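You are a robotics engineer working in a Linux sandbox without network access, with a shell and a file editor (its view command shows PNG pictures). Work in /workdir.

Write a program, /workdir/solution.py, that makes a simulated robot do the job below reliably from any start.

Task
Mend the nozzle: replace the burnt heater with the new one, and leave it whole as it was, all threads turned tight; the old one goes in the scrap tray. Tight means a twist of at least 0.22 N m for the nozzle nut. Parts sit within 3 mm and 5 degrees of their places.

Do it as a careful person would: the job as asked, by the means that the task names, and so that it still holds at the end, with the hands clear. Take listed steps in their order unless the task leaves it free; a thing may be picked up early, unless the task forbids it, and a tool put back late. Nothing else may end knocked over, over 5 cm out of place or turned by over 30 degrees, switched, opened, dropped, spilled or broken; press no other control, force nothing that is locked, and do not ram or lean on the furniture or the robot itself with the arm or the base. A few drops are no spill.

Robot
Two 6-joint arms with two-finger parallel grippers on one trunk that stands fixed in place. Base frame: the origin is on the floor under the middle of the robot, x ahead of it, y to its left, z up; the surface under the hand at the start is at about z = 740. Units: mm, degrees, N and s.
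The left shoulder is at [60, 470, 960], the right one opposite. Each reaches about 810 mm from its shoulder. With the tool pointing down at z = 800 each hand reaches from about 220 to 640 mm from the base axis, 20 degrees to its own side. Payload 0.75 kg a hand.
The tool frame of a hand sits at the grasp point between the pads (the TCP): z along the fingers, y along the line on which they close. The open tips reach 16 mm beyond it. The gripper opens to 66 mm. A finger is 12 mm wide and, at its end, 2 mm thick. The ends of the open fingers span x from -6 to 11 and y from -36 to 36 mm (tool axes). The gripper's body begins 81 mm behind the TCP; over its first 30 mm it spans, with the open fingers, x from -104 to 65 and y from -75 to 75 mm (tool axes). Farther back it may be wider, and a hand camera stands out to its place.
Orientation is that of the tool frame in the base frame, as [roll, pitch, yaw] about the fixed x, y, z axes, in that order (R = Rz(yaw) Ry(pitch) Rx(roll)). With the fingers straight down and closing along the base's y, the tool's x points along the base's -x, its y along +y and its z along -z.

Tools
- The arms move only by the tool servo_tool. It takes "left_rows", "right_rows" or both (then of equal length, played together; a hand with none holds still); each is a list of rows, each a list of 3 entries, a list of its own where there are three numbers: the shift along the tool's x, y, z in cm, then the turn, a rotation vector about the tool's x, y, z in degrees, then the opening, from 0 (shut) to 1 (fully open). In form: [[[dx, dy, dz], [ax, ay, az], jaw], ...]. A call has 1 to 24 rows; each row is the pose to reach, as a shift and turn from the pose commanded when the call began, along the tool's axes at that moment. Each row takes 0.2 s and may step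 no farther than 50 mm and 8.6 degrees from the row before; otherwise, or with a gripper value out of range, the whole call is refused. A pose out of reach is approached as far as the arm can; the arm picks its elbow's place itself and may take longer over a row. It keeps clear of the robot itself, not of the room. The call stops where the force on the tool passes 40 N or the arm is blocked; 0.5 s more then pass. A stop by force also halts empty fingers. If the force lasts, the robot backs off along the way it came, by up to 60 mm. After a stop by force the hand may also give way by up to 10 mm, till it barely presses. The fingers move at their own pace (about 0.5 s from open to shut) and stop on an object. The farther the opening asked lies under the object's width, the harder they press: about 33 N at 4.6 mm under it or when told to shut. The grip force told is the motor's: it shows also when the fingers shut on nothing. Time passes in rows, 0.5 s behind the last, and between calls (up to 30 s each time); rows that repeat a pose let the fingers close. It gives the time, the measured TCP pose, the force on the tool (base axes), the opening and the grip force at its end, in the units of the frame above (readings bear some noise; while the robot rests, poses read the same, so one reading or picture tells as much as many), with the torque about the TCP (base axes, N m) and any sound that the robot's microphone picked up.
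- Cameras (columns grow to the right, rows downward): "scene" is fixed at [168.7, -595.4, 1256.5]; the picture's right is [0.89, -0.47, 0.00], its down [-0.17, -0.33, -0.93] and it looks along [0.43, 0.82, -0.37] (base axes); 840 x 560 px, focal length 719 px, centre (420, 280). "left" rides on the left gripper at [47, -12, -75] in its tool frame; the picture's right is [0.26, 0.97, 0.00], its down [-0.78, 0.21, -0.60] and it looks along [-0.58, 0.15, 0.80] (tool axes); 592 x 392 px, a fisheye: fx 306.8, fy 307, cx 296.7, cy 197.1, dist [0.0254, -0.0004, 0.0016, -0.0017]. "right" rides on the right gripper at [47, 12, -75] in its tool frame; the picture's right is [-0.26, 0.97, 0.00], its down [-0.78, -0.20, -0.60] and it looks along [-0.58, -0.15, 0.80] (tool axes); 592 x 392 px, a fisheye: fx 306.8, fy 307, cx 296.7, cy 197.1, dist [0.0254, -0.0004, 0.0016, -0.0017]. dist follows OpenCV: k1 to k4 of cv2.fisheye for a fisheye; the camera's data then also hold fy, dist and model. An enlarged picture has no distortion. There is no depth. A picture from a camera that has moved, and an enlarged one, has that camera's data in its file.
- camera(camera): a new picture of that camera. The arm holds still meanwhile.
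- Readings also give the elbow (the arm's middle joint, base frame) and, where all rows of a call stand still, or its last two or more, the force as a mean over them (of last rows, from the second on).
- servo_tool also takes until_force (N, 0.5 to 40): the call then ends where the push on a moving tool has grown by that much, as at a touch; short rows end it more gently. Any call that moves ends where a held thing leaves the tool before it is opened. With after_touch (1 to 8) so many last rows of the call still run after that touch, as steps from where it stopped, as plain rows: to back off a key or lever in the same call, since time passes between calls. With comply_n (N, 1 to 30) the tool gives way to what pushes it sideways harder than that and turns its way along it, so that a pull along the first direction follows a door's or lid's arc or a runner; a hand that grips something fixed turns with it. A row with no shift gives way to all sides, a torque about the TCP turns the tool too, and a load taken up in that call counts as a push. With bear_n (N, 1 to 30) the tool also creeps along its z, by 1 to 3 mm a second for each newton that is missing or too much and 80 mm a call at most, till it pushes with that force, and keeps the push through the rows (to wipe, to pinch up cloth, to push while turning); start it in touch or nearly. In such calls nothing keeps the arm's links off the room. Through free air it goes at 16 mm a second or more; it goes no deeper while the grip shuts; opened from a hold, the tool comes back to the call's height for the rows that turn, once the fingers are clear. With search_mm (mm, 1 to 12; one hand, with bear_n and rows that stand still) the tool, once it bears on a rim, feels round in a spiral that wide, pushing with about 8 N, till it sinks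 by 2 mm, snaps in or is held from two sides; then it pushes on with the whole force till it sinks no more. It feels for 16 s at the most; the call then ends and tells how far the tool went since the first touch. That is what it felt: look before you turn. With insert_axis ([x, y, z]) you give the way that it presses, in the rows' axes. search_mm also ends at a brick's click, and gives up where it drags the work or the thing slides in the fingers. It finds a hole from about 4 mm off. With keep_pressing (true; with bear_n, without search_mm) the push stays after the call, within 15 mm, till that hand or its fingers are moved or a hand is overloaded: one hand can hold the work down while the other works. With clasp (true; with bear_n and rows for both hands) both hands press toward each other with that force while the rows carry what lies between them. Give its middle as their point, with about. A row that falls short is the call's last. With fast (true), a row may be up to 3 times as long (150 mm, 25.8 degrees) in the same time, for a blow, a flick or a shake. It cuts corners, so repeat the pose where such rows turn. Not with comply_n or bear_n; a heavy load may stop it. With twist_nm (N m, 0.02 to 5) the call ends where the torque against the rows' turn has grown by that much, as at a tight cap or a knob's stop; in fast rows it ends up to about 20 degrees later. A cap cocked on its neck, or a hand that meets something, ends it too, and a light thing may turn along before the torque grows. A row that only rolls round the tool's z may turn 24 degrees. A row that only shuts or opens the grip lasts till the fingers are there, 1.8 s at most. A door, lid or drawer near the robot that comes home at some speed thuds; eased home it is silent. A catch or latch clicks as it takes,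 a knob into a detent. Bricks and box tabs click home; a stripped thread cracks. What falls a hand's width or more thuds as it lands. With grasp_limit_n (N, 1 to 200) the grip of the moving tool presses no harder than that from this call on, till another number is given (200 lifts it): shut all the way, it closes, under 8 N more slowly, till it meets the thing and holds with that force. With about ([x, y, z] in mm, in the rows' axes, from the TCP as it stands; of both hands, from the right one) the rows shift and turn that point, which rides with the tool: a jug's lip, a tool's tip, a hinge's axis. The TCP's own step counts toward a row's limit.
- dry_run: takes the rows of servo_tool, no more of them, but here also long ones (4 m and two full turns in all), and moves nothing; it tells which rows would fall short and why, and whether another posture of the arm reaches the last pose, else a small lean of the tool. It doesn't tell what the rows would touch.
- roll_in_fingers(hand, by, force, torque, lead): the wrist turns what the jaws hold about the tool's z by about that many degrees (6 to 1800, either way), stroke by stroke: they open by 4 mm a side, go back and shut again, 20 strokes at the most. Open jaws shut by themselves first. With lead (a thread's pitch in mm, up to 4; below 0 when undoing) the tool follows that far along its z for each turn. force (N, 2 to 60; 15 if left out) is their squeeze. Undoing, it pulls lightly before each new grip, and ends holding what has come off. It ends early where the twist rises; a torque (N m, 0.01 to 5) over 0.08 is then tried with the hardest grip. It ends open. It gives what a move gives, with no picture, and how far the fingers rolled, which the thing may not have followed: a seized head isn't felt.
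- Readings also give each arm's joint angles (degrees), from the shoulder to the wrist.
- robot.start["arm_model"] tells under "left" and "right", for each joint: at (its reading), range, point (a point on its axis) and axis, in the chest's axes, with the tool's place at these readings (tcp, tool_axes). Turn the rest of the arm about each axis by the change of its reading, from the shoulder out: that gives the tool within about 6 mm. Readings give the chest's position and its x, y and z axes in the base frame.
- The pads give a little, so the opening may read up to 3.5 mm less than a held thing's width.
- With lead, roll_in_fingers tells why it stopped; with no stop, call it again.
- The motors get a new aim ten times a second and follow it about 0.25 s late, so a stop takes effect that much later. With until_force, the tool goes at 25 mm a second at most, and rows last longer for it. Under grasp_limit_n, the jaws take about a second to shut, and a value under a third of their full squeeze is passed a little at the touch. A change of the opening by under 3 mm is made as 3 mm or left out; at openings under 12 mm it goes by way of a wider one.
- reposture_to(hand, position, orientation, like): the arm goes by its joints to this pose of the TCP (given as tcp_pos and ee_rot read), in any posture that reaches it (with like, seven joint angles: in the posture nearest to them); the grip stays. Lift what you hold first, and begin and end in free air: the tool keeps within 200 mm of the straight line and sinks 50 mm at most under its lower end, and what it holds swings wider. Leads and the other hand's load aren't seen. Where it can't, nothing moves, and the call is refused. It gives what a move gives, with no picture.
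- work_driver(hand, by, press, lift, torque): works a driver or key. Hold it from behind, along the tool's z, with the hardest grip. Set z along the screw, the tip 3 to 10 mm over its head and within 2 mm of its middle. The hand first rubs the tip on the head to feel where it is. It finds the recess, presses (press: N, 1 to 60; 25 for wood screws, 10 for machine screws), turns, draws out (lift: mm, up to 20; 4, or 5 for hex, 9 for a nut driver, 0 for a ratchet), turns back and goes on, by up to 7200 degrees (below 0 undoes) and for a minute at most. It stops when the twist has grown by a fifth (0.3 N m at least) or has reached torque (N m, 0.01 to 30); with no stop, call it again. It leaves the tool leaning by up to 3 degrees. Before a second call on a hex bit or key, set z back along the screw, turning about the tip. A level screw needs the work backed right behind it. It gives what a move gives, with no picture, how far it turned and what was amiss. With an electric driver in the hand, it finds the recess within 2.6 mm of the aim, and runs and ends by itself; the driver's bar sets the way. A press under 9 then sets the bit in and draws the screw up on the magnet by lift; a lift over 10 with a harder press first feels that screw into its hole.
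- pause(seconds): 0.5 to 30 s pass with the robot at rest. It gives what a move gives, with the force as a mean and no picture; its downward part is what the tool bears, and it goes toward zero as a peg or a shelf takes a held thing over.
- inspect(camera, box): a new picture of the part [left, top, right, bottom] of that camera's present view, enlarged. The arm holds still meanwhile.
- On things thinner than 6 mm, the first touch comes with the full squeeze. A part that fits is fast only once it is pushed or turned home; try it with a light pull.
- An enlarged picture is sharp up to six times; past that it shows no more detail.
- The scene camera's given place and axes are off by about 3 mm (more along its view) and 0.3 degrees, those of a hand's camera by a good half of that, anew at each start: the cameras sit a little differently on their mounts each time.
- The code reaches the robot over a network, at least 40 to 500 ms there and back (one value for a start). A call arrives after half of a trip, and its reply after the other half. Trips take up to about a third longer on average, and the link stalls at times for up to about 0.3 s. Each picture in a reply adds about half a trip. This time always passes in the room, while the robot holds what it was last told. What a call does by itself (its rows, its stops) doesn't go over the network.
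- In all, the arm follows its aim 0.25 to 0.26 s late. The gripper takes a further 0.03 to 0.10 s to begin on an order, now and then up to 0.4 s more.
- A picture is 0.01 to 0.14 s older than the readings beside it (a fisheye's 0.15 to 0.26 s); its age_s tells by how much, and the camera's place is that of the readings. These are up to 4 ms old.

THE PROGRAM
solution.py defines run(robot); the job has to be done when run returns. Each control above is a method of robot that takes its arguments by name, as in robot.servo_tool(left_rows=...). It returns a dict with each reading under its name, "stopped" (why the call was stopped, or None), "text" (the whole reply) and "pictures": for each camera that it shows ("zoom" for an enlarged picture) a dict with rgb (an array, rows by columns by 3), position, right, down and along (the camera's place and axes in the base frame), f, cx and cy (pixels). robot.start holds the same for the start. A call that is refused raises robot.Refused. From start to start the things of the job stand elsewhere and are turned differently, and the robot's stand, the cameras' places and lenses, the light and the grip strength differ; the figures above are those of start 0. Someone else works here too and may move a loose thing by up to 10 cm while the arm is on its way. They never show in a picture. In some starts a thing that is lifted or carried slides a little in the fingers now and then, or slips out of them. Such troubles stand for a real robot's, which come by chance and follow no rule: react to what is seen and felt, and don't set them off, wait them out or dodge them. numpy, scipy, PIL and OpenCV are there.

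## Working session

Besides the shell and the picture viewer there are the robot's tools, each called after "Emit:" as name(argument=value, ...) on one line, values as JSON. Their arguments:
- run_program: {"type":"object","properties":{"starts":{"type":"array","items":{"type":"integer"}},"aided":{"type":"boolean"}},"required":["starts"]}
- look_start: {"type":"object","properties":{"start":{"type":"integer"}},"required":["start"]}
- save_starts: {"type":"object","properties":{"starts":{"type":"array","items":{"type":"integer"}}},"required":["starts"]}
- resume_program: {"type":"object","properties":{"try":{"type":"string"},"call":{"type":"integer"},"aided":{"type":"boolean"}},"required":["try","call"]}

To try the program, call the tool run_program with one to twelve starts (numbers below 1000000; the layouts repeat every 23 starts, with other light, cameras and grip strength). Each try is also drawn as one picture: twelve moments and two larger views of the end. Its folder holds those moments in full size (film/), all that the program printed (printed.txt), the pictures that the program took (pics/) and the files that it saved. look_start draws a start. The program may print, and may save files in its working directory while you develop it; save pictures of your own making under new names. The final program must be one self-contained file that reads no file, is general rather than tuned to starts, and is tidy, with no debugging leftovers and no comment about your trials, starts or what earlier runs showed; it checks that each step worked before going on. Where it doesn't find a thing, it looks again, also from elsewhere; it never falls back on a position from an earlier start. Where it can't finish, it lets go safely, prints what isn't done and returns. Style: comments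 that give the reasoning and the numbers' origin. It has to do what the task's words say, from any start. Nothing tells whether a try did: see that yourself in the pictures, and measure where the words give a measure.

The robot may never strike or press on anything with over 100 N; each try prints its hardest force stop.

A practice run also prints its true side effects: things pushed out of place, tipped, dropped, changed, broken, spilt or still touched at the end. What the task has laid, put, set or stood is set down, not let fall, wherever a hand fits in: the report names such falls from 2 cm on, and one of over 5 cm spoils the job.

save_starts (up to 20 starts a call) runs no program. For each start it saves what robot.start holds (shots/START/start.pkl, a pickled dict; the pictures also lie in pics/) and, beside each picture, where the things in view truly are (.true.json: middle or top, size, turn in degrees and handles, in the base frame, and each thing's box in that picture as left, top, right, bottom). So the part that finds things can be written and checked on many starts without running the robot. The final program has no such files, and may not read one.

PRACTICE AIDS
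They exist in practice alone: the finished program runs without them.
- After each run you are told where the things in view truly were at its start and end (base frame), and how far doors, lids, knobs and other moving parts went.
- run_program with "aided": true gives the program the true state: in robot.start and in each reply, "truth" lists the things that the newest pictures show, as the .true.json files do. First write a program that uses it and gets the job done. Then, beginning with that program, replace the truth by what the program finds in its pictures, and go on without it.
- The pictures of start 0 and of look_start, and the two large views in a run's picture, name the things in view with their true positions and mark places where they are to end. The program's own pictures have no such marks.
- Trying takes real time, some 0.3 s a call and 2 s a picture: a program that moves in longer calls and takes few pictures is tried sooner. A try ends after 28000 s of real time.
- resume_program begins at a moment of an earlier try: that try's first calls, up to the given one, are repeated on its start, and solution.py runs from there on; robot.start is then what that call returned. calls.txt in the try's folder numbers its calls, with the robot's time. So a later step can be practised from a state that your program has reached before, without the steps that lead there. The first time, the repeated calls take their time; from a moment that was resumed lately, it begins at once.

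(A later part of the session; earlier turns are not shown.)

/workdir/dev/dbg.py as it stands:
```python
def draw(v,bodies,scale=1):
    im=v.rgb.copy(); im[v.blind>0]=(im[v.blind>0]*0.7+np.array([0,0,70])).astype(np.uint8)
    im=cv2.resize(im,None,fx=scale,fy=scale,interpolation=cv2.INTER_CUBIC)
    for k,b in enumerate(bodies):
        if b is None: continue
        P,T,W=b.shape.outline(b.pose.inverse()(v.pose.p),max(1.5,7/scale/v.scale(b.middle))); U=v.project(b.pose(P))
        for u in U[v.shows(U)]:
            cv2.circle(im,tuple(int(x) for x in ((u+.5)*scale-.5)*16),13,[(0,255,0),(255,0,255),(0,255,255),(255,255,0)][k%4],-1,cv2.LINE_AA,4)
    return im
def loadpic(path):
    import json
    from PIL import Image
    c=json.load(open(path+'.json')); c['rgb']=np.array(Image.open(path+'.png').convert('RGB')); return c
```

```bash
cd /workdir && ls -la . src dev && cat src/a_geometry.py && cat dev/build.sh
```

```text
.:
total 96
drwxr-xr-x  9 agent agent  4096 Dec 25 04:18 .
drwxr-xr-x 22 root  root   4096 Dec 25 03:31 ..
drwxr-xr-x  2 agent agent  4096 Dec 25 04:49 __pycache__
drwxr-xr-x  2 agent agent  4096 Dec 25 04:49 dev
drwxr-xr-x  2 agent agent  4096 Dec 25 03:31 pics
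drwxr-xr-x 16 agent agent  4096 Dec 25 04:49 runs
drwxr-xr-x 22 agent agent  4096 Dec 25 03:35 shots
-rw-r--r--  1 agent agent 59559 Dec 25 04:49 solution.py
drwxr-xr-x  2 agent agent  4096 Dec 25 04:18 src
drwxr-xr-x  3 agent agent  4096 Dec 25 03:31 start0

dev:
total 84
drwxr-xr-x 2 agent agent 4096 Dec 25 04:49 .
drwxr-xr-x 9 agent agent 4096 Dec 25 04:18 ..
-rwxr-xr-x 1 agent agent  251 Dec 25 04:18 build.sh
-rw-r--r-- 1 agent agent 5483 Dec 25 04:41 bundle.py
-rw-r--r-- 1 agent agent  732 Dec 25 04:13 dbg.py
-rw-r--r-- 1 agent agent  912 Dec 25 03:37 e1.py
-rw-r--r-- 1 agent agent 1033 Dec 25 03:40 e2.py
-rw-r--r-- 1 agent agent  974 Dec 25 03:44 e3.py
-rw-r--r-- 1 agent agent 2164 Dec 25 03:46 e4.py
-rw-r--r-- 1 agent agent 1776 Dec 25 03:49 e5.py
-rw-r--r-- 1 agent agent  456 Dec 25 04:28 e6.py
-rw-r--r-- 1 agent agent 2291 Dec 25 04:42 e7.py
-rw-r--r-- 1 agent agent 1383 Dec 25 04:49 e8.py
-rw-r--r-- 1 agent agent 2605 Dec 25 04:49 hooks.py
-rw-r--r-- 1 agent agent  764 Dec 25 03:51 kin.py
-rw-r--r-- 1 agent agent 1554 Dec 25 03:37 lib0.py
-rw-r--r-- 1 agent agent 2103 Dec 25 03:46 lib1.py
-rw-r--r-- 1 agent agent  688 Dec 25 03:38 mont.py
-rw-r--r-- 1 agent agent 6423 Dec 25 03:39 vis0.py

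src:
total 68
drwxr-xr-x 2 agent agent  4096 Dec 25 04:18 .
drwxr-xr-x 9 agent agent  4096 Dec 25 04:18 ..
-rw-r--r-- 1 agent agent 10896 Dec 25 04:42 a_geometry.py
-rw-r--r-- 1 agent agent 14273 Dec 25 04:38 b_vision.py
-rw-r--r-- 1 agent agent 11182 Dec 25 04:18 c_arm.py
-rw-r--r-- 1 agent agent  8033 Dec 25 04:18 d_job.py
-rw-r--r-- 1 agent agent 10619 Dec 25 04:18 e_steps.py
"""Replace the burnt heater of the hot-runner nozzle.

The nozzle is a stack on a bolted post: ring, heater, cover tube, copper tip, nut.
The tip's collar (17 mm) is slimmer than the thread (20 mm) that heater and cover must
pass anyway, so the tip stays in its seat.  The order is: nut off, cover off, old heater
to the tray, new heater on, cover on, nut on and tight.

The arms are soft and read some millimetres and degrees wrong, while the fits leave about
1 mm.  So every part is measured by fitting its known outline to a picture, the bolted
base serves as the yardstick for the arm, and the joints' friction is offset in each move.

Units: mm, N, N m; angles in degrees unless a name says otherwise.
"""
import copy

import cv2
import numpy as np
from scipy.spatial.transform import Rotation

TABLE = 740.0  # height of the work top, from the robot's description
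X, Y, Z = np.eye(3)


class Trouble(Exception):
    """A step did not work; the text says what was seen or felt."""


# ---------------------------------------------------------------- poses

def turn(axis, degrees):
    """Rotation matrix about a unit axis."""
    return Rotation.from_rotvec(np.radians(degrees) * np.asarray(axis, float)).as_matrix()


def rotvec(matrix):
    """Rotation vector of a matrix, in degrees."""
    return Rotation.from_matrix(matrix).as_rotvec(degrees=True)


def swing(a, b):
    """The smallest rotation that takes unit vector a to unit vector b."""
    normal = np.cross(a, b)
    size = np.linalg.norm(normal)
    if size < 1e-9:
        return np.eye(3) if a @ b > 0 else turn(X, 180)
    return turn(normal / size, np.degrees(np.arctan2(size, a @ b)))


def bearing(vector):
    """Direction of a vector seen from above."""
    return np.degrees(np.arctan2(vector[1], vector[0]))


def angle_between(a, b):
    return np.degrees(np.arccos(np.clip(a @ b, -1, 1)))


class Pose:
    """A rigid frame: origin p, axes in the columns of R."""

    def __init__(self, p, R=None):
        self.p = np.array(p, float)
        self.R = np.eye(3) if R is None else np.array(R, float)

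    def __matmul__(self, other):
        return Pose(self(other.p), self.R @ other.R)

    def __call__(self, points):
        return np.asarray(points, float) @ self.R.T + self.p

    def inverse(self):
        return Pose(-self.R.T @ self.p, self.R.T)

    def shifted(self, step):
        return Pose(self.p + step, self.R)

    def turned(self, rotation, about):
        return Pose(about + rotation @ (self.p - about), rotation @ self.R)

    def towards(self, other, share):
        step = Rotation.from_rotvec(share * rotvec(other.R @ self.R.T), degrees=True)
        return Pose(self.p + share * (other.p - self.p), step.as_matrix() @ self.R)

    @property
    def axis(self):
        return self.R[:, 2]


# ---------------------------------------------------------------- shapes

class Solid:
    """An upright cylinder (half = radius) or box (half = two half widths) on a shape's axis.

    trust weighs its edges in a fit; colour names the test that its surface should pass.
    """

    def __init__(self, half, low, high, trust=1.0, colour=None):
        self.round = np.isscalar(half)
        self.half = np.array([half, half] if self.round else half, float)
        self.low, self.high, self.trust, self.colour = low, high, trust, colour

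    def hides(self, points, eye):
        """Which of the points have this solid between themselves and the eye."""
        skin = 0.15  # points on the solid's own surface must stay visible
        way = eye - points
        way = np.where(np.abs(way) < 1e-9, 1e-9, way)
        first = (np.r_[-self.half, self.low] + skin - points) / way
        last = (np.r_[self.half, self.high] - skin - points) / way
        enter = np.maximum(np.minimum(first, last).max(1), 0)
        leave = np.minimum(np.maximum(first, last).min(1), 1)
        if self.round:
            a = (way[:, :2] ** 2).sum(1)
            b = (points[:, :2] * way[:, :2]).sum(1)
            c = (points[:, :2] ** 2).sum(1) - (self.half[0] - skin) ** 2
            root = np.sqrt(np.maximum(b * b - a * c, 0))
            enter, leave = np.maximum(enter, (-b - root) / a), np.minimum(leave, (root - b) / a)
        return enter < leave

    def distance(self, points):
        """Distance of points from the solid, negative inside."""
        if self.round:
            sides = [np.hypot(points[:, 0], points[:, 1]) - self.half[0]]
        else:
            sides = list((np.abs(points[:, :2]) - self.half).T)
        gaps = np.array(sides + [np.maximum(self.low - points[:, 2], points[:, 2] - self.high)])
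        return np.linalg.norm(np.maximum(gaps, 0), axis=0) + np.minimum(gaps.max(0), 0)

    def hull(self, margin=0.0):
        """Points round the lower rim, then round the upper one, that span the solid."""
        rim = circle_points(1, 0, 0.4)[0][:, :2] if self.round else [(1, 1), (-1, 1), (-1, -1), (1, -1)]
        return np.array([[*(self.half + margin) * xy, z]
                         for z in (self.low - margin, self.high + margin) for xy in rim])

    def edges(self, eye, step):
        """Rims and side outlines as seen from the eye: a list of (points, tangents)."""
        if not self.round:
            c = self.hull()
            return [line_points(c[k + i], c[k + (i + 1) % 4], step) for k in (0, 4) for i in range(4)]
        radius, away = self.half[0], np.hypot(eye[0], eye[1])
        found = [circle_points(radius, z, step) for z in (self.low, self.high)]
        if away > 1.02 * radius:
            for side in (1, -1):
                foot = radius * turn(Z, bearing(eye) + side * np.degrees(np.arccos(radius / away))) @ X
                found.append(line_points(foot + self.low * Z, foot + self.high * Z, step))
        return found

    def surface(self, eye):
        """Some points on the faces that are turned to the eye."""
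        if self.round:
            return np.array([self.half[0] * turn(Z, bearing(eye) + a) @ X + z * Z for a in (-45, 0, 45)
                             for z in np.linspace(self.low, self.high, 6)[1:-1]])
        return np.array([[i * self.half[0], j * self.half[1], self.high]
                         for i in (-0.8, 0, 0.8) for j in (-0.8, -0.4, 0, 0.4, 0.8)])


def line_points(a, b, step):
    length = np.linalg.norm(b - a)
    count = max(1, int(length / step))
    return a + np.outer((np.arange(count) + 0.5) / count, b - a), np.tile((b - a) / length, (count, 1))


def circle_points(radius, z, step):
    a = np.linspace(0, 2 * np.pi, max(12, int(2 * np.pi * radius / step)), endpoint=False)
    return (np.c_[radius * np.cos(a), radius * np.sin(a), np.full(len(a), z)],
            np.c_[-np.sin(a), np.cos(a), np.zeros(len(a))])


class Shape:
    """Solids on one axis, origin at the foot; rims are further circular edges as (radius, z).

    mouth is the radius of the opening in the top, through which rims in the bore can be seen.
    """

    def __init__(self, name, solids, rims=(), mouth=0.0):
        self.name, self.solids, self.rims, self.mouth = name, solids, rims, mouth
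        self.radius = max(s.half.max() for s in solids)
        self.height = max([s.high for s in solids] + [z for _, z in rims])
        self.round = all(s.round for s in solids)

    def hides(self, points, eye):
        return np.any([s.hides(points, eye) for s in self.solids], axis=0)

    def outline(self, eye, step):
        """Visible edge points with their tangents and weights; all in the shape's frame."""
        pieces = [(p, t, s.trust) for s in self.solids for p, t in s.edges(eye, step)]
        pieces += [(*circle_points(radius, z, step), 1.0) for radius, z in self.rims]
        points = np.concatenate([p for p, _, _ in pieces])
        tangents = np.concatenate([t for _, t, _ in pieces])
        weights = np.concatenate([np.full(len(p), w) for p, _, w in pieces])
        seen = ~self.hides(points, eye)
        if eye[2] > self.height:
            at_top = points + (eye - points) * (self.height - points[:, 2:]) / (eye[2] - points[:, 2:])
            seen |= np.hypot(at_top[:, 0], at_top[:, 1]) < self.mouth
        return points[seen], tangents[seen], weights[seen]

    def swatches(self, eye):
        """(colour, visible surface points) for each solid with a telling colour."""
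        patches = [(s.colour, s.surface(eye)) for s in self.solids if s.colour]
        return [(colour, points[~self.hides(points, eye)]) for colour, points in patches]


# Sizes are those at which the edges show in enlarged pictures, chamfers and windings included.
HEATER_RIMS = [(12.3, 62), (11.3, 61), (12.3, 0)]
NEW_HEATER = Shape("new heater", [Solid(15.15, 0.5, 62, colour="brass")], HEATER_RIMS, 12.3)
OLD_HEATER = Shape("burnt heater", [Solid(15.15, 0.5, 62, colour="dark")], HEATER_RIMS, 12.3)
COVER = Shape("cover tube", [Solid(19.1, 0.3, 67, colour="steel")], [(11.2, 67), (19.1, 63.7), (16, 0)])
NUT = Shape("nozzle nut", [Solid(17.1, 0.3, 24.7, colour="dark")], [(16.8, 25), (5.8, 25), (17.1, 22), (10.2, 0)])
TRAY = Shape("scrap tray", [Solid((60, 80), 0, 35, colour="red")])

# Heights on the nozzle, above the table.
RING_TOP, POST_TOP, THREAD_TOP, COLLAR_TOP, TIP_TOP = 52.0, 117.0, 131.5, 140.0, 155.0
NUT_SEAT = RING_TOP + COVER.height
PITCH, THREAD_TURNS = 1.5, 4.0
NUT_FREE = NUT_SEAT + PITCH * THREAD_TURNS
# Plate, block, neck, ring, post, thread and the tip's collar and cone.  The ring has some play
# and the thread shows many edges, so they count for less in a fit.
BASE = [Solid((44.65, 69.7), 0.5, 11.5, colour="dark"), Solid((29.5, 33.9), 11.5, 29.5, 0.5), Solid(25, 29.5, 42, 0.5),
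        Solid(22.1, 42, RING_TOP, 0.3), Solid(11, RING_TOP, POST_TOP - 1.5),
        Solid(9.8, POST_TOP - 1.5, THREAD_TOP, 0.3), Solid(8.5, THREAD_TOP, COLLAR_TOP - 0.3),
        Solid(5, COLLAR_TOP - 0.3, 144, 0.2), Solid(2.5, 144, TIP_TOP - 2, 0.0)]


def nozzle_shape(stack):
    """The nozzle with the given parts on it; stack maps each part to the height of its foot."""
    parts = [Solid(s.radius, z, z + s.height, 1.0 if s is NUT else 0.2, s.solids[0].colour)
             for s, z in stack.items()]
    return Shape("nozzle", BASE + parts)


class Body:
    """A shape at a pose in the room."""

    def __init__(self, shape, pose):
        self.shape, self.pose = shape, pose

    @property
    def middle(self):
        return self.pose(Z * self.shape.height / 2)

    def shifted(self, step):
        return Body(self.shape, self.pose.shifted(step))

    def turned(self, rotation):
        return Body(self.shape, self.pose.turned(rotation, self.middle))

    def distance(self, points):
        local = self.pose.inverse()(points)
        return np.min([s.distance(local) for s in self.shape.solids], axis=0)

    def hulls(self, margin=0.0):
        return [self.pose(s.hull(margin)) for s in self.shape.solids]

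    def points(self):
        return np.concatenate(self.hulls())

#!/bin/bash
cd /workdir
if [ "$1" = final ]; then cat src/[a-z]_*.py > solution.py
else { cat src/[a-z]_*.py; echo; echo; sed '/^def loadpic/,$d' dev/dbg.py; cat dev/hooks.py; } > solution.py; fi
python3 -m py_compile solution.py && wc -l solution.py
```

```bash
cd /workdir && cat src/b_vision.py
```

```text
# ---------------------------------------------------------------- pictures

class Camera:
    """Place and lens of the camera that took a picture."""

    def __init__(self, picture):
        u, _, vt = np.linalg.svd(np.array([picture[k] for k in ("right", "down", "along")], float).T)
        self.pose = Pose(picture["position"], u @ vt)
        self.size = np.array(np.shape(picture["rgb"])[1::-1])
        self.focal = np.array([picture["f"], picture.get("fy", picture["f"])], float)
        self.centre = np.array([picture["cx"], picture["cy"]], float) - 0.5
        self.fisheye = picture.get("dist") if picture.get("model") == "fisheye" else None

    def moved(self, motion):
        other = copy.copy(self)
        other.pose = motion @ self.pose
        return other

    def project(self, points):
        local = (np.asarray(points, float) - self.pose.p) @ self.pose.R
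        flat, depth = local[..., :2], local[..., 2:]
        if self.fisheye is None:
            return self.centre + self.focal * flat / np.maximum(depth, 1.0)
        off = np.maximum(np.linalg.norm(flat, axis=-1, keepdims=True), 1e-9)
        theta = np.minimum(np.arctan2(off, depth), 1.5)
        bent = theta * (1 + sum(k * theta ** (2 * i + 2) for i, k in enumerate(self.fisheye)))
        return self.centre + self.focal * flat * bent / off

    def directions(self, points, tangents):
        """Unit vectors in the picture along edges that run through these points."""
        along = self.project(points + 0.1 * tangents) - self.project(points)
        return along / (np.linalg.norm(along, axis=-1, keepdims=True) + 1e-12)

    def scale(self, point):
        """Pixels for one millimetre at this point."""
        return self.focal[0] / np.linalg.norm(point - self.pose.p)

    def box(self, points, margin):
        """The part of the frame that holds these points and `margin` mm around them."""
        pixels, margin = self.project(points), margin * self.scale(points.mean(0))
        low = np.clip(pixels.min(0) - margin, 0, self.size - 40)
        high = np.clip(pixels.max(0) + margin, low + 40, self.size)
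        return [int(v) for v in (*low, *high)]


class View(Camera):
    """A picture with its camera."""

    def __init__(self, picture):
        super().__init__(picture)
        self.rgb = np.ascontiguousarray(np.asarray(picture["rgb"])[..., :3])
        # Logarithms make an edge equally strong in bright and dim light.
        self.log = cv2.GaussianBlur(np.log(self.rgb.astype(np.float32) + 20), (0, 0), 0.8)
        self.blind = np.zeros(self.rgb.shape[:2], np.uint8)
        self.cache = {}

    def masked(self, hulls):
        """The same view, blind wherever one of these convex clouds of points stands."""
        other = copy.copy(self)
        other.blind = self.blind.copy()
        for points in hulls:
            points = points[(points - self.pose.p) @ self.pose.axis > 5]
            if len(points) > 2:
                pixels = np.clip(self.project(points), -20000, 20000).astype(np.int32)
                cv2.fillConvexPoly(other.blind, cv2.convexHull(pixels), 1)
        return other

    def pick(self, image, pixels, shrink=1):
        """Values of an image at pixels; the image may be smaller than the picture."""
        at = ((pixels + 0.5) / shrink).astype(int)
        return image[np.clip(at[..., 1], 0, image.shape[0] - 1), np.clip(at[..., 0], 0, image.shape[1] - 1)]

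    def shows(self, pixels):
        return ((pixels > 2) & (pixels < self.size - 3)).all(-1) & (self.pick(self.blind, pixels) == 0)

    def edge_maps(self, shrink):
        """Edge strength (0 to 1) for eight edge directions, in a shrunk copy of the picture."""
        if shrink not in self.cache:
            small = cv2.resize(self.log, None, fx=1 / shrink, fy=1 / shrink, interpolation=cv2.INTER_AREA)
            gx, gy = cv2.Sobel(small, cv2.CV_32F, 1, 0) / 8, cv2.Sobel(small, cv2.CV_32F, 0, 1) / 8
            maps = []
            for a in np.arange(8) * np.pi / 8:
                across = np.linalg.norm(gy * np.cos(a) - gx * np.sin(a), axis=2)
                along = np.linalg.norm(gx * np.cos(a) + gy * np.sin(a), axis=2)
                edge = np.maximum(across - along - 0.005, 0)
                maps.append(cv2.GaussianBlur(edge / (edge + 0.04), (0, 0), 0.6))
            self.cache[shrink] = np.array(maps)
        return self.cache[shrink]

    def table_colour(self):
        """The grey-blue in which this picture shows the work top in front of the robot."""
        pixels = self.project(np.array([450, 0, TABLE]) + grid(200, 3, X, 2 * Y))
        colours = self.pick(self.rgb, pixels[self.shows(pixels)]).astype(float)
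        colours = colours[(colours.min(1) > 55) & (colours[:, 0] < 1.05 * colours[:, 2])]
        return np.median(colours, axis=0) if len(colours) > 50 else np.array([115, 127, 135])

    def colour_map(self, colour):
        """Where the picture has the named colour.  Dividing by the table's colour takes out light and cast."""
        if colour not in self.cache:
            smooth = cv2.GaussianBlur(self.rgb.astype(np.float32), (0, 0), 1.0)
            r, g, b = ((smooth + 4) / (self.table_colour() + 4)).transpose(2, 0, 1)
            light = (r + g + b) / 3
            tests = {"red": (r > 2.6 * g) & (r > 2.6 * b),
                     "brass": (r > 1.35 * b) & (g > 1.15 * b) & (g > 0.6 * r) & (b < 1.1),
                     "dark": (light < 0.6) & (r < 2.6 * g),
                     "steel": (light > 0.3) & (r < 1.4 * b),
                     "table": (light > 0.55) & (light < 1.35) & (r < 1.2 * b) & (r > 0.8 * b)}
            self.cache[colour] = tests[colour].astype(np.float32)
        return self.cache[colour]

    def is_bare(self, spot, radius):
        """Whether a disc of the table is in view, of the table's colour and free of edges."""
        offsets = grid(radius, 3)
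        pixels = self.project(spot + offsets[np.linalg.norm(offsets, axis=1) < radius])
        edges = self.pick(self.edge_maps(2).max(0), pixels, 2)
        return self.shows(pixels).all() and self.pick(self.colour_map("table"), pixels).all() and edges.max() < 0.35

    def profiles(self, pixels, across, reach):
        """Edge strength on a line across each outline point, from -reach to reach pixels."""
        along = np.c_[-across[:, 1], across[:, 0]]
        strips = (pixels[:, None, None] + np.arange(-reach - 1, reach + 2)[:, None, None] * across[:, None, None]
                  + np.array([-2, 0, 2])[:, None] * along[:, None, None])
        flat = strips.reshape(len(pixels), -1, 2).astype(np.float32)
        values = cv2.remap(self.log, flat[..., 0], flat[..., 1], cv2.INTER_LINEAR,
                           borderMode=cv2.BORDER_REPLICATE).reshape(strips.shape[:3] + (3,)).mean(2)
        return np.linalg.norm(values[:, 2:] - values[:, :-2], axis=2) / 2


def rate_colour(view, body, offsets):
    """For each offset of a body, how far its surface has the right colours (1: fully)."""
    rating = np.ones(len(offsets))
    for colour, patch in body.shape.swatches(body.pose.inverse()(view.pose.p)):
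        pixels = view.project(body.pose(patch) + offsets[:, None])
        seen = view.shows(pixels)
        hits = (view.pick(view.colour_map(colour), pixels) * seen).sum(1)
        # Glare and shade spoil some points, so six in ten earn full marks.
        rating *= 0.25 + 0.75 * np.minimum((hits + 0.5) / (0.6 * seen.sum(1) + 0.6), 1)
    return rating


def rate_edges(view, body, offsets, spacing):
    """For each offset of a body, how far edges lie within about `spacing` mm of its outline."""
    points, tangents, weights = body.shape.outline(body.pose.inverse()(view.pose.p), max(2.5, body.shape.radius / 12))
    points, weights = body.pose(points), np.sqrt(weights)
    along = view.directions(points, tangents @ body.pose.R.T)
    direction = np.round(np.arctan2(along[:, 1], along[:, 0]) / np.pi * 8).astype(int) % 8
    shrink = int(np.clip(round(0.55 * spacing * view.scale(body.middle)), 1, 12))
    pixels = view.project(points + offsets[:, None])
    seen, strength = view.shows(pixels) * weights, np.zeros(pixels.shape[:2])
    for k, edges in enumerate(view.edge_maps(shrink)):
        strength[:, direction == k] = view.pick(edges, pixels[:, direction == k], shrink)
    # A body of which less than half shows can't earn full marks.
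    return (strength * seen).sum(1) / np.maximum(seen.sum(1), 0.5 * weights.sum())


def grid(reach, spacing, first=X, second=Y):
    """Offsets on a square grid in the plane of two directions."""
    steps = spacing * np.arange(-np.ceil(reach / spacing), np.ceil(reach / spacing) + 1)
    return (steps[:, None, None] * first + steps[:, None] * second).reshape(-1, 3)


def shortlist(view, bodies, offsets, spacing, keep):
    """Try each body at all offsets; the best placings of the best few."""
    found = []
    for body in bodies:
        colour = rate_colour(view, body, offsets)
        likely = colour >= min(0.6, colour.max())
        if colour.max() > 0.3:
            rating = colour[likely] * rate_edges(view, body, offsets[likely], spacing)
            found.append((rating.max(), body.shifted(offsets[likely][rating.argmax()])))
    return [body for _, body in sorted(found, key=lambda pair: -pair[0])[:keep]]


def sweep(view, bodies, reach, spacing, keep=4):
    """Slide bodies up to `reach` mm over the table; the best placings.

    The area is cut into tiles so small that one outline serves for a whole tile.
    """
    middle = bodies[0].middle
    tile = min(max(0.12 * np.linalg.norm(middle - view.pose.p), 8 * spacing), 2 * reach)
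    tiles = [step for step in grid(reach - tile / 2, tile)
             if view.shows(view.project(middle + step + grid(tile / 2, tile / 4))).any()]
    return shortlist(view, [body.shifted(step) for step in tiles for body in bodies],
                     grid(tile / 2, spacing), spacing, keep)


def slopes(view, points, across, pivot):
    """Pixels by which points move across their edges for a shift (mm) and a turn (radians) about the pivot."""
    pixels = view.project(points)
    shift = np.stack([((view.project(points + 0.01 * e) - pixels) * across).sum(1) / 0.01 for e in (X, Y, Z)], 1)
    return np.c_[shift, np.cross(points - pivot, shift)]


def nudged(body, step):
    return body.turned(Rotation.from_rotvec(step[3:]).as_matrix()).shifted(step[:3])


def visible_outline(view, body):
    """Points, unit normals in the picture and weights of the outline that shows, and its share of the whole."""
    pose = body.pose
    points, tangents, weights = body.shape.outline(pose.inverse()(view.pose.p), max(0.8, 3 / view.scale(body.middle)))
    seen = view.shows(view.project(pose(points))) & (weights > 0)
    along = view.directions(pose(points[seen]), tangents[seen] @ pose.R.T)
    return points[seen], np.c_[along[:, 1], -along[:, 0]], weights[seen], weights[seen].sum() / weights.sum()


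def refine(view, start, slack, stiffness):
    """Fit a body that is within `slack` mm of its place to the picture's edges.

    stiffness holds the pose where the edges don't settle it.  Returns the fitted body and its
    support: the share of its outline that lies on edges, less for wrong colours.
    """
    body, scale = start, view.scale(start.middle)
    for blur in np.geomspace(max(slack * scale, 2.0), max(0.22 * scale, 1.0), 5 if slack > 1 else 3):
        points, across, weights, share = visible_outline(view, body)
        if len(points) < 15:
            return start, 0.0
        pixels, reach = view.project(body.pose(points)), int(3 * blur) + 2
        profile = view.profiles(pixels, across, reach)
        a, b, c = profile[:, :-2], profile[:, 1:-1], profile[:, 2:]
        peak = (b > a) & (b >= c) & (b > 0.012)
        where = np.arange(1 - reach, reach) + np.where(peak, (a - c) / np.minimum(a - 2 * b + c, -1e-9) / 2, 0)
        strength = np.where(peak, b / (b + 0.04), 0)
        for _ in range(6):
            world = body.pose(points)
            gaps = where - ((view.project(world) - pixels) * across).sum(1)[:, None]
            pull = strength * np.exp(-0.5 * (gaps / blur) ** 2)
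            gap, match = gaps[np.arange(len(gaps)), pull.argmax(1)], pull.max(1)
            slope, weight = slopes(view, world, across, body.middle), match * weights / blur ** 2
            drift = np.r_[body.middle - start.middle, np.radians(rotvec(body.pose.R @ start.pose.R.T))]
            body = nudged(body, np.linalg.solve(slope.T @ (slope * weight[:, None]) + np.diag(stiffness),
                                                slope.T @ (weight * gap) - stiffness * drift))
    support = (match * weights).sum() / weights.sum() * min(1.0, share / 0.3)
    return body, support * rate_colour(view, body, np.zeros((1, 3)))[0]


def hops(view, body, stiffness):
    """Steps in the pose's least certain directions that move the outline by about 0.3 and 1 mm."""
    points, across, weights, _ = visible_outline(view, body)
    lever = np.repeat([1, body.shape.height / 2], 3)  # makes turns comparable with shifts
    slope = slopes(view, body.pose(points), across, body.middle) / max(0.45 * view.scale(body.middle), 1.5)
    normal = slope.T @ (slope * weights[:, None]) / weights.sum() + np.diag(stiffness)
    values, vectors = np.linalg.eigh(normal / np.outer(lever, lever))
    steps = (vectors / np.sqrt(values)).T / lever
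    return [size * step for step in steps for size in (0.6, -0.6, 2, -2)]


def best_fit(view, guesses, slack, leeway):
    """Refine several guesses; the winner and its support.

    leeway is (mm, degrees) that the pose may be off, each one number or three for the room's axes.
    Windings, grooves and chamfers give edges side by side, so the winner hops to get off a wrong one.
    """
    stiffness = 1 / np.r_[np.broadcast_to(leeway[0], 3), np.radians(np.broadcast_to(leeway[1], 3))] ** 2
    best, support = None, 0.0
    for _ in range(5):
        body, rating = max((refine(view, guess, slack, stiffness) for guess in guesses),
                           key=lambda fit: fit[1], default=(None, 0.0))
        if rating < support + 0.01:
            break
        best, support = body, rating
        guesses, slack = [nudged(best, step) for step in hops(view, best, stiffness)], 0.6
    return best, support
```

```bash
cd /workdir && cat src/c_arm.py
```

```text
# ---------------------------------------------------------------- arm

UPPER, FORE, HAND = 305.8, 300.0, 200.0  # link lengths from the arm model; HAND is wrist to TCP
REACH = 588.0  # shoulder to wrist; the robot stops following a little beyond this
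# Joint ranges (waist, shoulder, elbow, forearm roll, wrist pitch, wrist roll) with some margin;
# the wrist pitch also keeps clear of the stretched wrist and of the hand meeting the forearm.
RANGE = np.array([[-120, -45, 20, -100, 15, -165], [120, 79, 150, 100, 106, 165]])
# Command minus reading for a joint that is falling (first row) or rising: friction and weight.
# The shoulder's 2.2 degrees are 20 mm at the hand.  Measured, and kept up to date in each move.
LAG = np.array([[-0.13, -1.75, -0.35, -0.14, -0.3, -0.1], [0.15, 0.45, 0.5, 0.14, 0.0, 0.25]])
LAG_DRIFT = np.array([0.15, 0.8, 0.45, 0.2, 0.3, 0.3])  # more than this is a touch, not friction
STILL = np.array([0.02, 0.07, 0.04, 0.05, 0.05, 0.2])  # joint steps too small to be worth making
DOWN = np.diag([-1.0, 1.0, -1.0])  # fingers down, camera on the -x side
FULL_OPENING = 66.0


def hand_turn(heading, tilt):
    """Fingers down, then leaning by `tilt` toward the compass heading; the camera is behind them."""
    return turn(Z, heading) @ DOWN @ turn(Y, -tilt)


def finger_hulls(opening):
    """Both fingers in the tool frame, as wedges traced from the hand camera's pictures."""
    sections = ((17, -3, 9, 4), (-45, -12, 28, 26), (-62, -14, 34, 32))  # z, x from, x to, thickness
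    return [np.array([(x, side * (opening / 2 + y), z) for z, low, high, thick in sections
                      for x in (low, high) for y in (0, thick)], float) for side in (1, -1)]


# The gripper's body as the description gives it, the camera, and the way up to the wrist.
HAND_HULL = np.array([(x, y, z) for x in np.linspace(-104, 65, 8) for y in np.linspace(-75, 75, 7) for z in (-81, -111)]
                     + [(47 + x, y, -60) for x in (-20, 20) for y in (-32, 0, 32)]
                     + [(x, y, z) for x in (-55, 0, 55) for y in (-45, 0, 45) for z in (-140, -170, -200, -230)], float)


def eased(count):
    """Shares of a way for `count` rows, starting and ending gently."""
    return (1 - np.cos(np.pi * np.arange(1, count + 1) / count)) / 2


def row_count(a, b, pace):
    """Rows for an eased move whose fastest row goes `pace` mm or a sixth as many degrees."""
    return max(1, int(np.ceil(1.57 * max(np.linalg.norm(b.p - a.p), 6 * np.linalg.norm(rotvec(b.R @ a.R.T))) / pace)))


class Arm:
    """One arm with its gripper and camera.

    reading is the pose that the motors report, pose the true one as last calibrated, and
    command the pose last asked for, from which the robot counts the rows of a call.
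    """

    def __init__(self, robot, side):
        self.robot, self.side = robot, side
        self.shoulder = np.add(robot.start["chest position"], robot.start["arm_model"][side]["point"][1])
        self.error = Pose(np.zeros(3))  # true against read pose, in axes that turn with the waist
        self.calibrated = False
        self.lag, self.rising = LAG.copy(), np.zeros(6, int)
        self.jaw, self.held = 1.0, None
        self.note(robot.start)
        self.command = self.reading
        self.lens = Camera(robot.start["pictures"][side]).moved(self.reading.inverse())

    def note(self, reply):
        rotation = Rotation.from_euler("xyz", reply[self.side + "_ee_rot"], degrees=True)
        self.reading = Pose(reply[self.side + "_tcp_pos"], rotation.as_matrix())
        self.opening = reply[self.side + "_opening"]
        self.twist = self.reading.axis @ reply[self.side + "_torque"]

    # Geometry

    def joints(self, pose):
        wrist = pose.p - HAND * pose.axis - self.shoulder
        bend = np.arccos(np.clip((wrist @ wrist - UPPER ** 2 - FORE ** 2) / (2 * UPPER * FORE), -1, 1))
        lean = (np.arctan2(np.hypot(wrist[0], wrist[1]), wrist[2])
                - np.arctan2(FORE * np.sin(bend), UPPER + FORE * np.cos(bend)))
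        m = (turn(Z, bearing(wrist)) @ turn(Y, np.degrees(lean + bend))).T @ pose.R
        return np.r_[bearing(wrist), np.degrees([lean, bend, np.arctan2(m[1, 2], m[0, 2]), np.arccos(m[2, 2]),
                                                 np.arctan2(m[2, 1], -m[2, 0])])]

    def pose_at(self, joints):
        pose = Pose(self.shoulder)
        for angle, axis, length in zip(joints, (Z, Y, Y, Z, Y, Z), (0, UPPER, FORE, 0, HAND, 0)):
            pose = pose @ Pose(np.zeros(3), turn(axis, angle)) @ Pose(length * Z)
        return pose

    def heading(self, point):
        return bearing(point - self.shoulder)

    def as_true(self, pose):
        waist = turn(Z, self.heading(pose.p))
        return Pose(pose.p + waist @ self.error.p, waist @ self.error.R @ waist.T @ pose.R)

    def as_read(self, pose):
        waist = turn(Z, self.heading(pose.p - turn(Z, self.heading(pose.p)) @ self.error.p))
        return Pose(pose.p - waist @ self.error.p, waist @ self.error.R.T @ waist.T @ pose.R)

    @property
    def pose(self):
        return self.as_true(self.reading)

    def correct(self, motion):
        """Take it that the hand truly is where this motion brings its supposed pose."""
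        true, waist = motion @ self.pose, turn(Z, self.heading(self.reading.p))
        self.error = Pose(waist.T @ (true.p - self.reading.p), waist.T @ true.R @ self.reading.R.T @ waist)
        self.calibrated = True

    def stretch(self, pose):
        return np.linalg.norm(pose.p - HAND * pose.axis - self.shoulder)

    def reaches(self, pose):
        read = self.as_read(pose)
        joints = self.joints(read)
        return self.stretch(read) < REACH and (RANGE[0] < joints).all() and (joints < RANGE[1]).all()

    def aim(self, pose):
        """Joint angles for a true pose; beyond its reach the hand leans outward as far as it must."""
        read = self.as_read(pose)
        across = turn(Z, self.heading(read.p)) @ -Y
        for _ in range(200):
            if self.stretch(read) < REACH:
                return self.joints(read)
            read = read.turned(turn(across, 0.2), read.p)
        raise Trouble("a pose is out of reach")

    def fingers(self):
        return [self.pose(hull) for hull in finger_hulls(self.opening)]

    def load(self):
        """The held part where it is in the room."""
        return Body(self.held.shape, self.pose @ self.held.pose)

    # Motion

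    def call(self, rows, end, **options):
        """Play rows that end at the command `end`; returns why they were stopped, if they were."""
        reply = self.robot.servo_tool(**{self.side + "_rows": rows}, **options)
        self.note(reply)
        self.command = end
        if reply["stopped"]:  # the robot has put its command back to about where the hand got
            self.command = self.reading
        return reply["stopped"]

    def send(self, commands):
        steps = [self.command]
        for pose in commands:  # no row may go over 50 mm or 8.6 degrees
            last, count = steps[-1], row_count(steps[-1], pose, 75)
            steps += [last.towards(pose, (k + 1) / count) for k in range(count)]
        for first in range(1, len(steps), 24):
            part = steps[first:first + 24]
            shifts = [self.command.inverse() @ pose for pose in part]
            stopped = self.call([[(s.p / 10).tolist(), rotvec(s.R).tolist(), self.jaw] for s in shifts], part[-1])
            if stopped:
                raise Trouble(f"the {self.side} arm was stopped: {stopped}")

    def follow(self, aims, touching=False):
        """Run through joint angles, each joint led by the lag that belongs to its direction."""
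        at = self.joints(self.reading)
        lag, driven, commands = self.joints(self.command) - at, np.zeros(6, bool), []
        for aim in aims:
            moving = np.abs(aim - at) > STILL
            self.rising = np.where(moving, aim > at, self.rising)
            lag = np.where(moving, self.lag[self.rising, range(6)], lag)
            if not commands:  # take up the friction first, so that all joints start together
                commands.append(at + lag)
            at, driven = np.where(moving, aim, at), driven | moving
            commands.append(at + lag)
        self.send([self.pose_at(joints) for joints in commands + commands[-1:]])
        if not touching:  # half of a miss is put down to weight, which counts for both directions
            miss = (at - self.joints(self.reading)) * driven
            self.lag = np.clip(self.lag + miss * (0.5 + 0.5 * (self.rising == [[0], [1]])),
                               LAG - LAG_DRIFT, LAG + LAG_DRIFT)

    def move(self, goal, pace=25.0, within=None, touching=False):
        """Go straight to a true pose; with `within`, go again till the hand is that near sideways."""
        for _ in range(1 if within is None else 4):
            start = self.pose
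            self.follow([self.aim(start.towards(goal, share)) for share in eased(row_count(start, goal, pace))], touching)
            miss = goal.p - self.pose.p
            if within and np.hypot(miss[0], miss[1]) < within and abs(miss[2]) < 1 + within:
                break

    def press(self, goal, depth, pace=8.0):
        """Lower the hand to `depth` mm under a pose; how far above that pose it was held up.

        The soft arm gives about 0.8 N for each millimetre that it falls short.
        """
        self.move(goal.shifted(-depth * Z), pace, touching=True)
        return self.pose.p[2] - goal.p[2]

    def relax(self):
        """Put the command in the middle of the friction, where the hand pushes on nothing."""
        self.send([self.pose_at(self.joints(self.reading) + self.lag.mean(0))])

    def set_jaw(self, opening, **options):
        self.jaw = min(1.0, opening / FULL_OPENING)
        self.call([[[0, 0, 0], [0, 0, 0], self.jaw]] * 2, self.command, **options)

    def roll(self, degrees, advance=0.0, pace=23.5, **options):
        """Turn the wrist alone, clockwise as seen from behind, and advance along the fingers."""
        count = int(np.ceil(abs(degrees) / pace))
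        rows = [[[0, 0, advance / 10 * k / count], [0, 0, degrees * k / count], self.jaw] for k in range(1, count + 1)]
        before, was = self.command, self.joints(self.reading)[5]
        stopped = self.call(rows, before @ Pose(advance * Z, turn(Z, degrees)), **options)
        if stopped:
            self.command = before @ Pose(np.zeros(3), turn(Z, self.joints(self.reading)[5] - was))
        return stopped

    # Pictures

    def view(self, points=None, margin=0.0):
        """A picture by the hand's camera, enlarged to these points if any, with the fingers masked."""
        if points is None:
            picture = self.robot.camera(camera=self.side)["pictures"][self.side]
        else:
            box = self.lens.moved(self.pose).box(points, margin)
            picture = self.robot.inspect(camera=self.side, box=box)["pictures"]["zoom"]
        view = View(picture)
        self.reading = view.pose @ self.lens.pose.inverse()  # the joints may have crept since the last reply
        return view.moved(self.pose @ self.reading.inverse()).masked(self.fingers())
```

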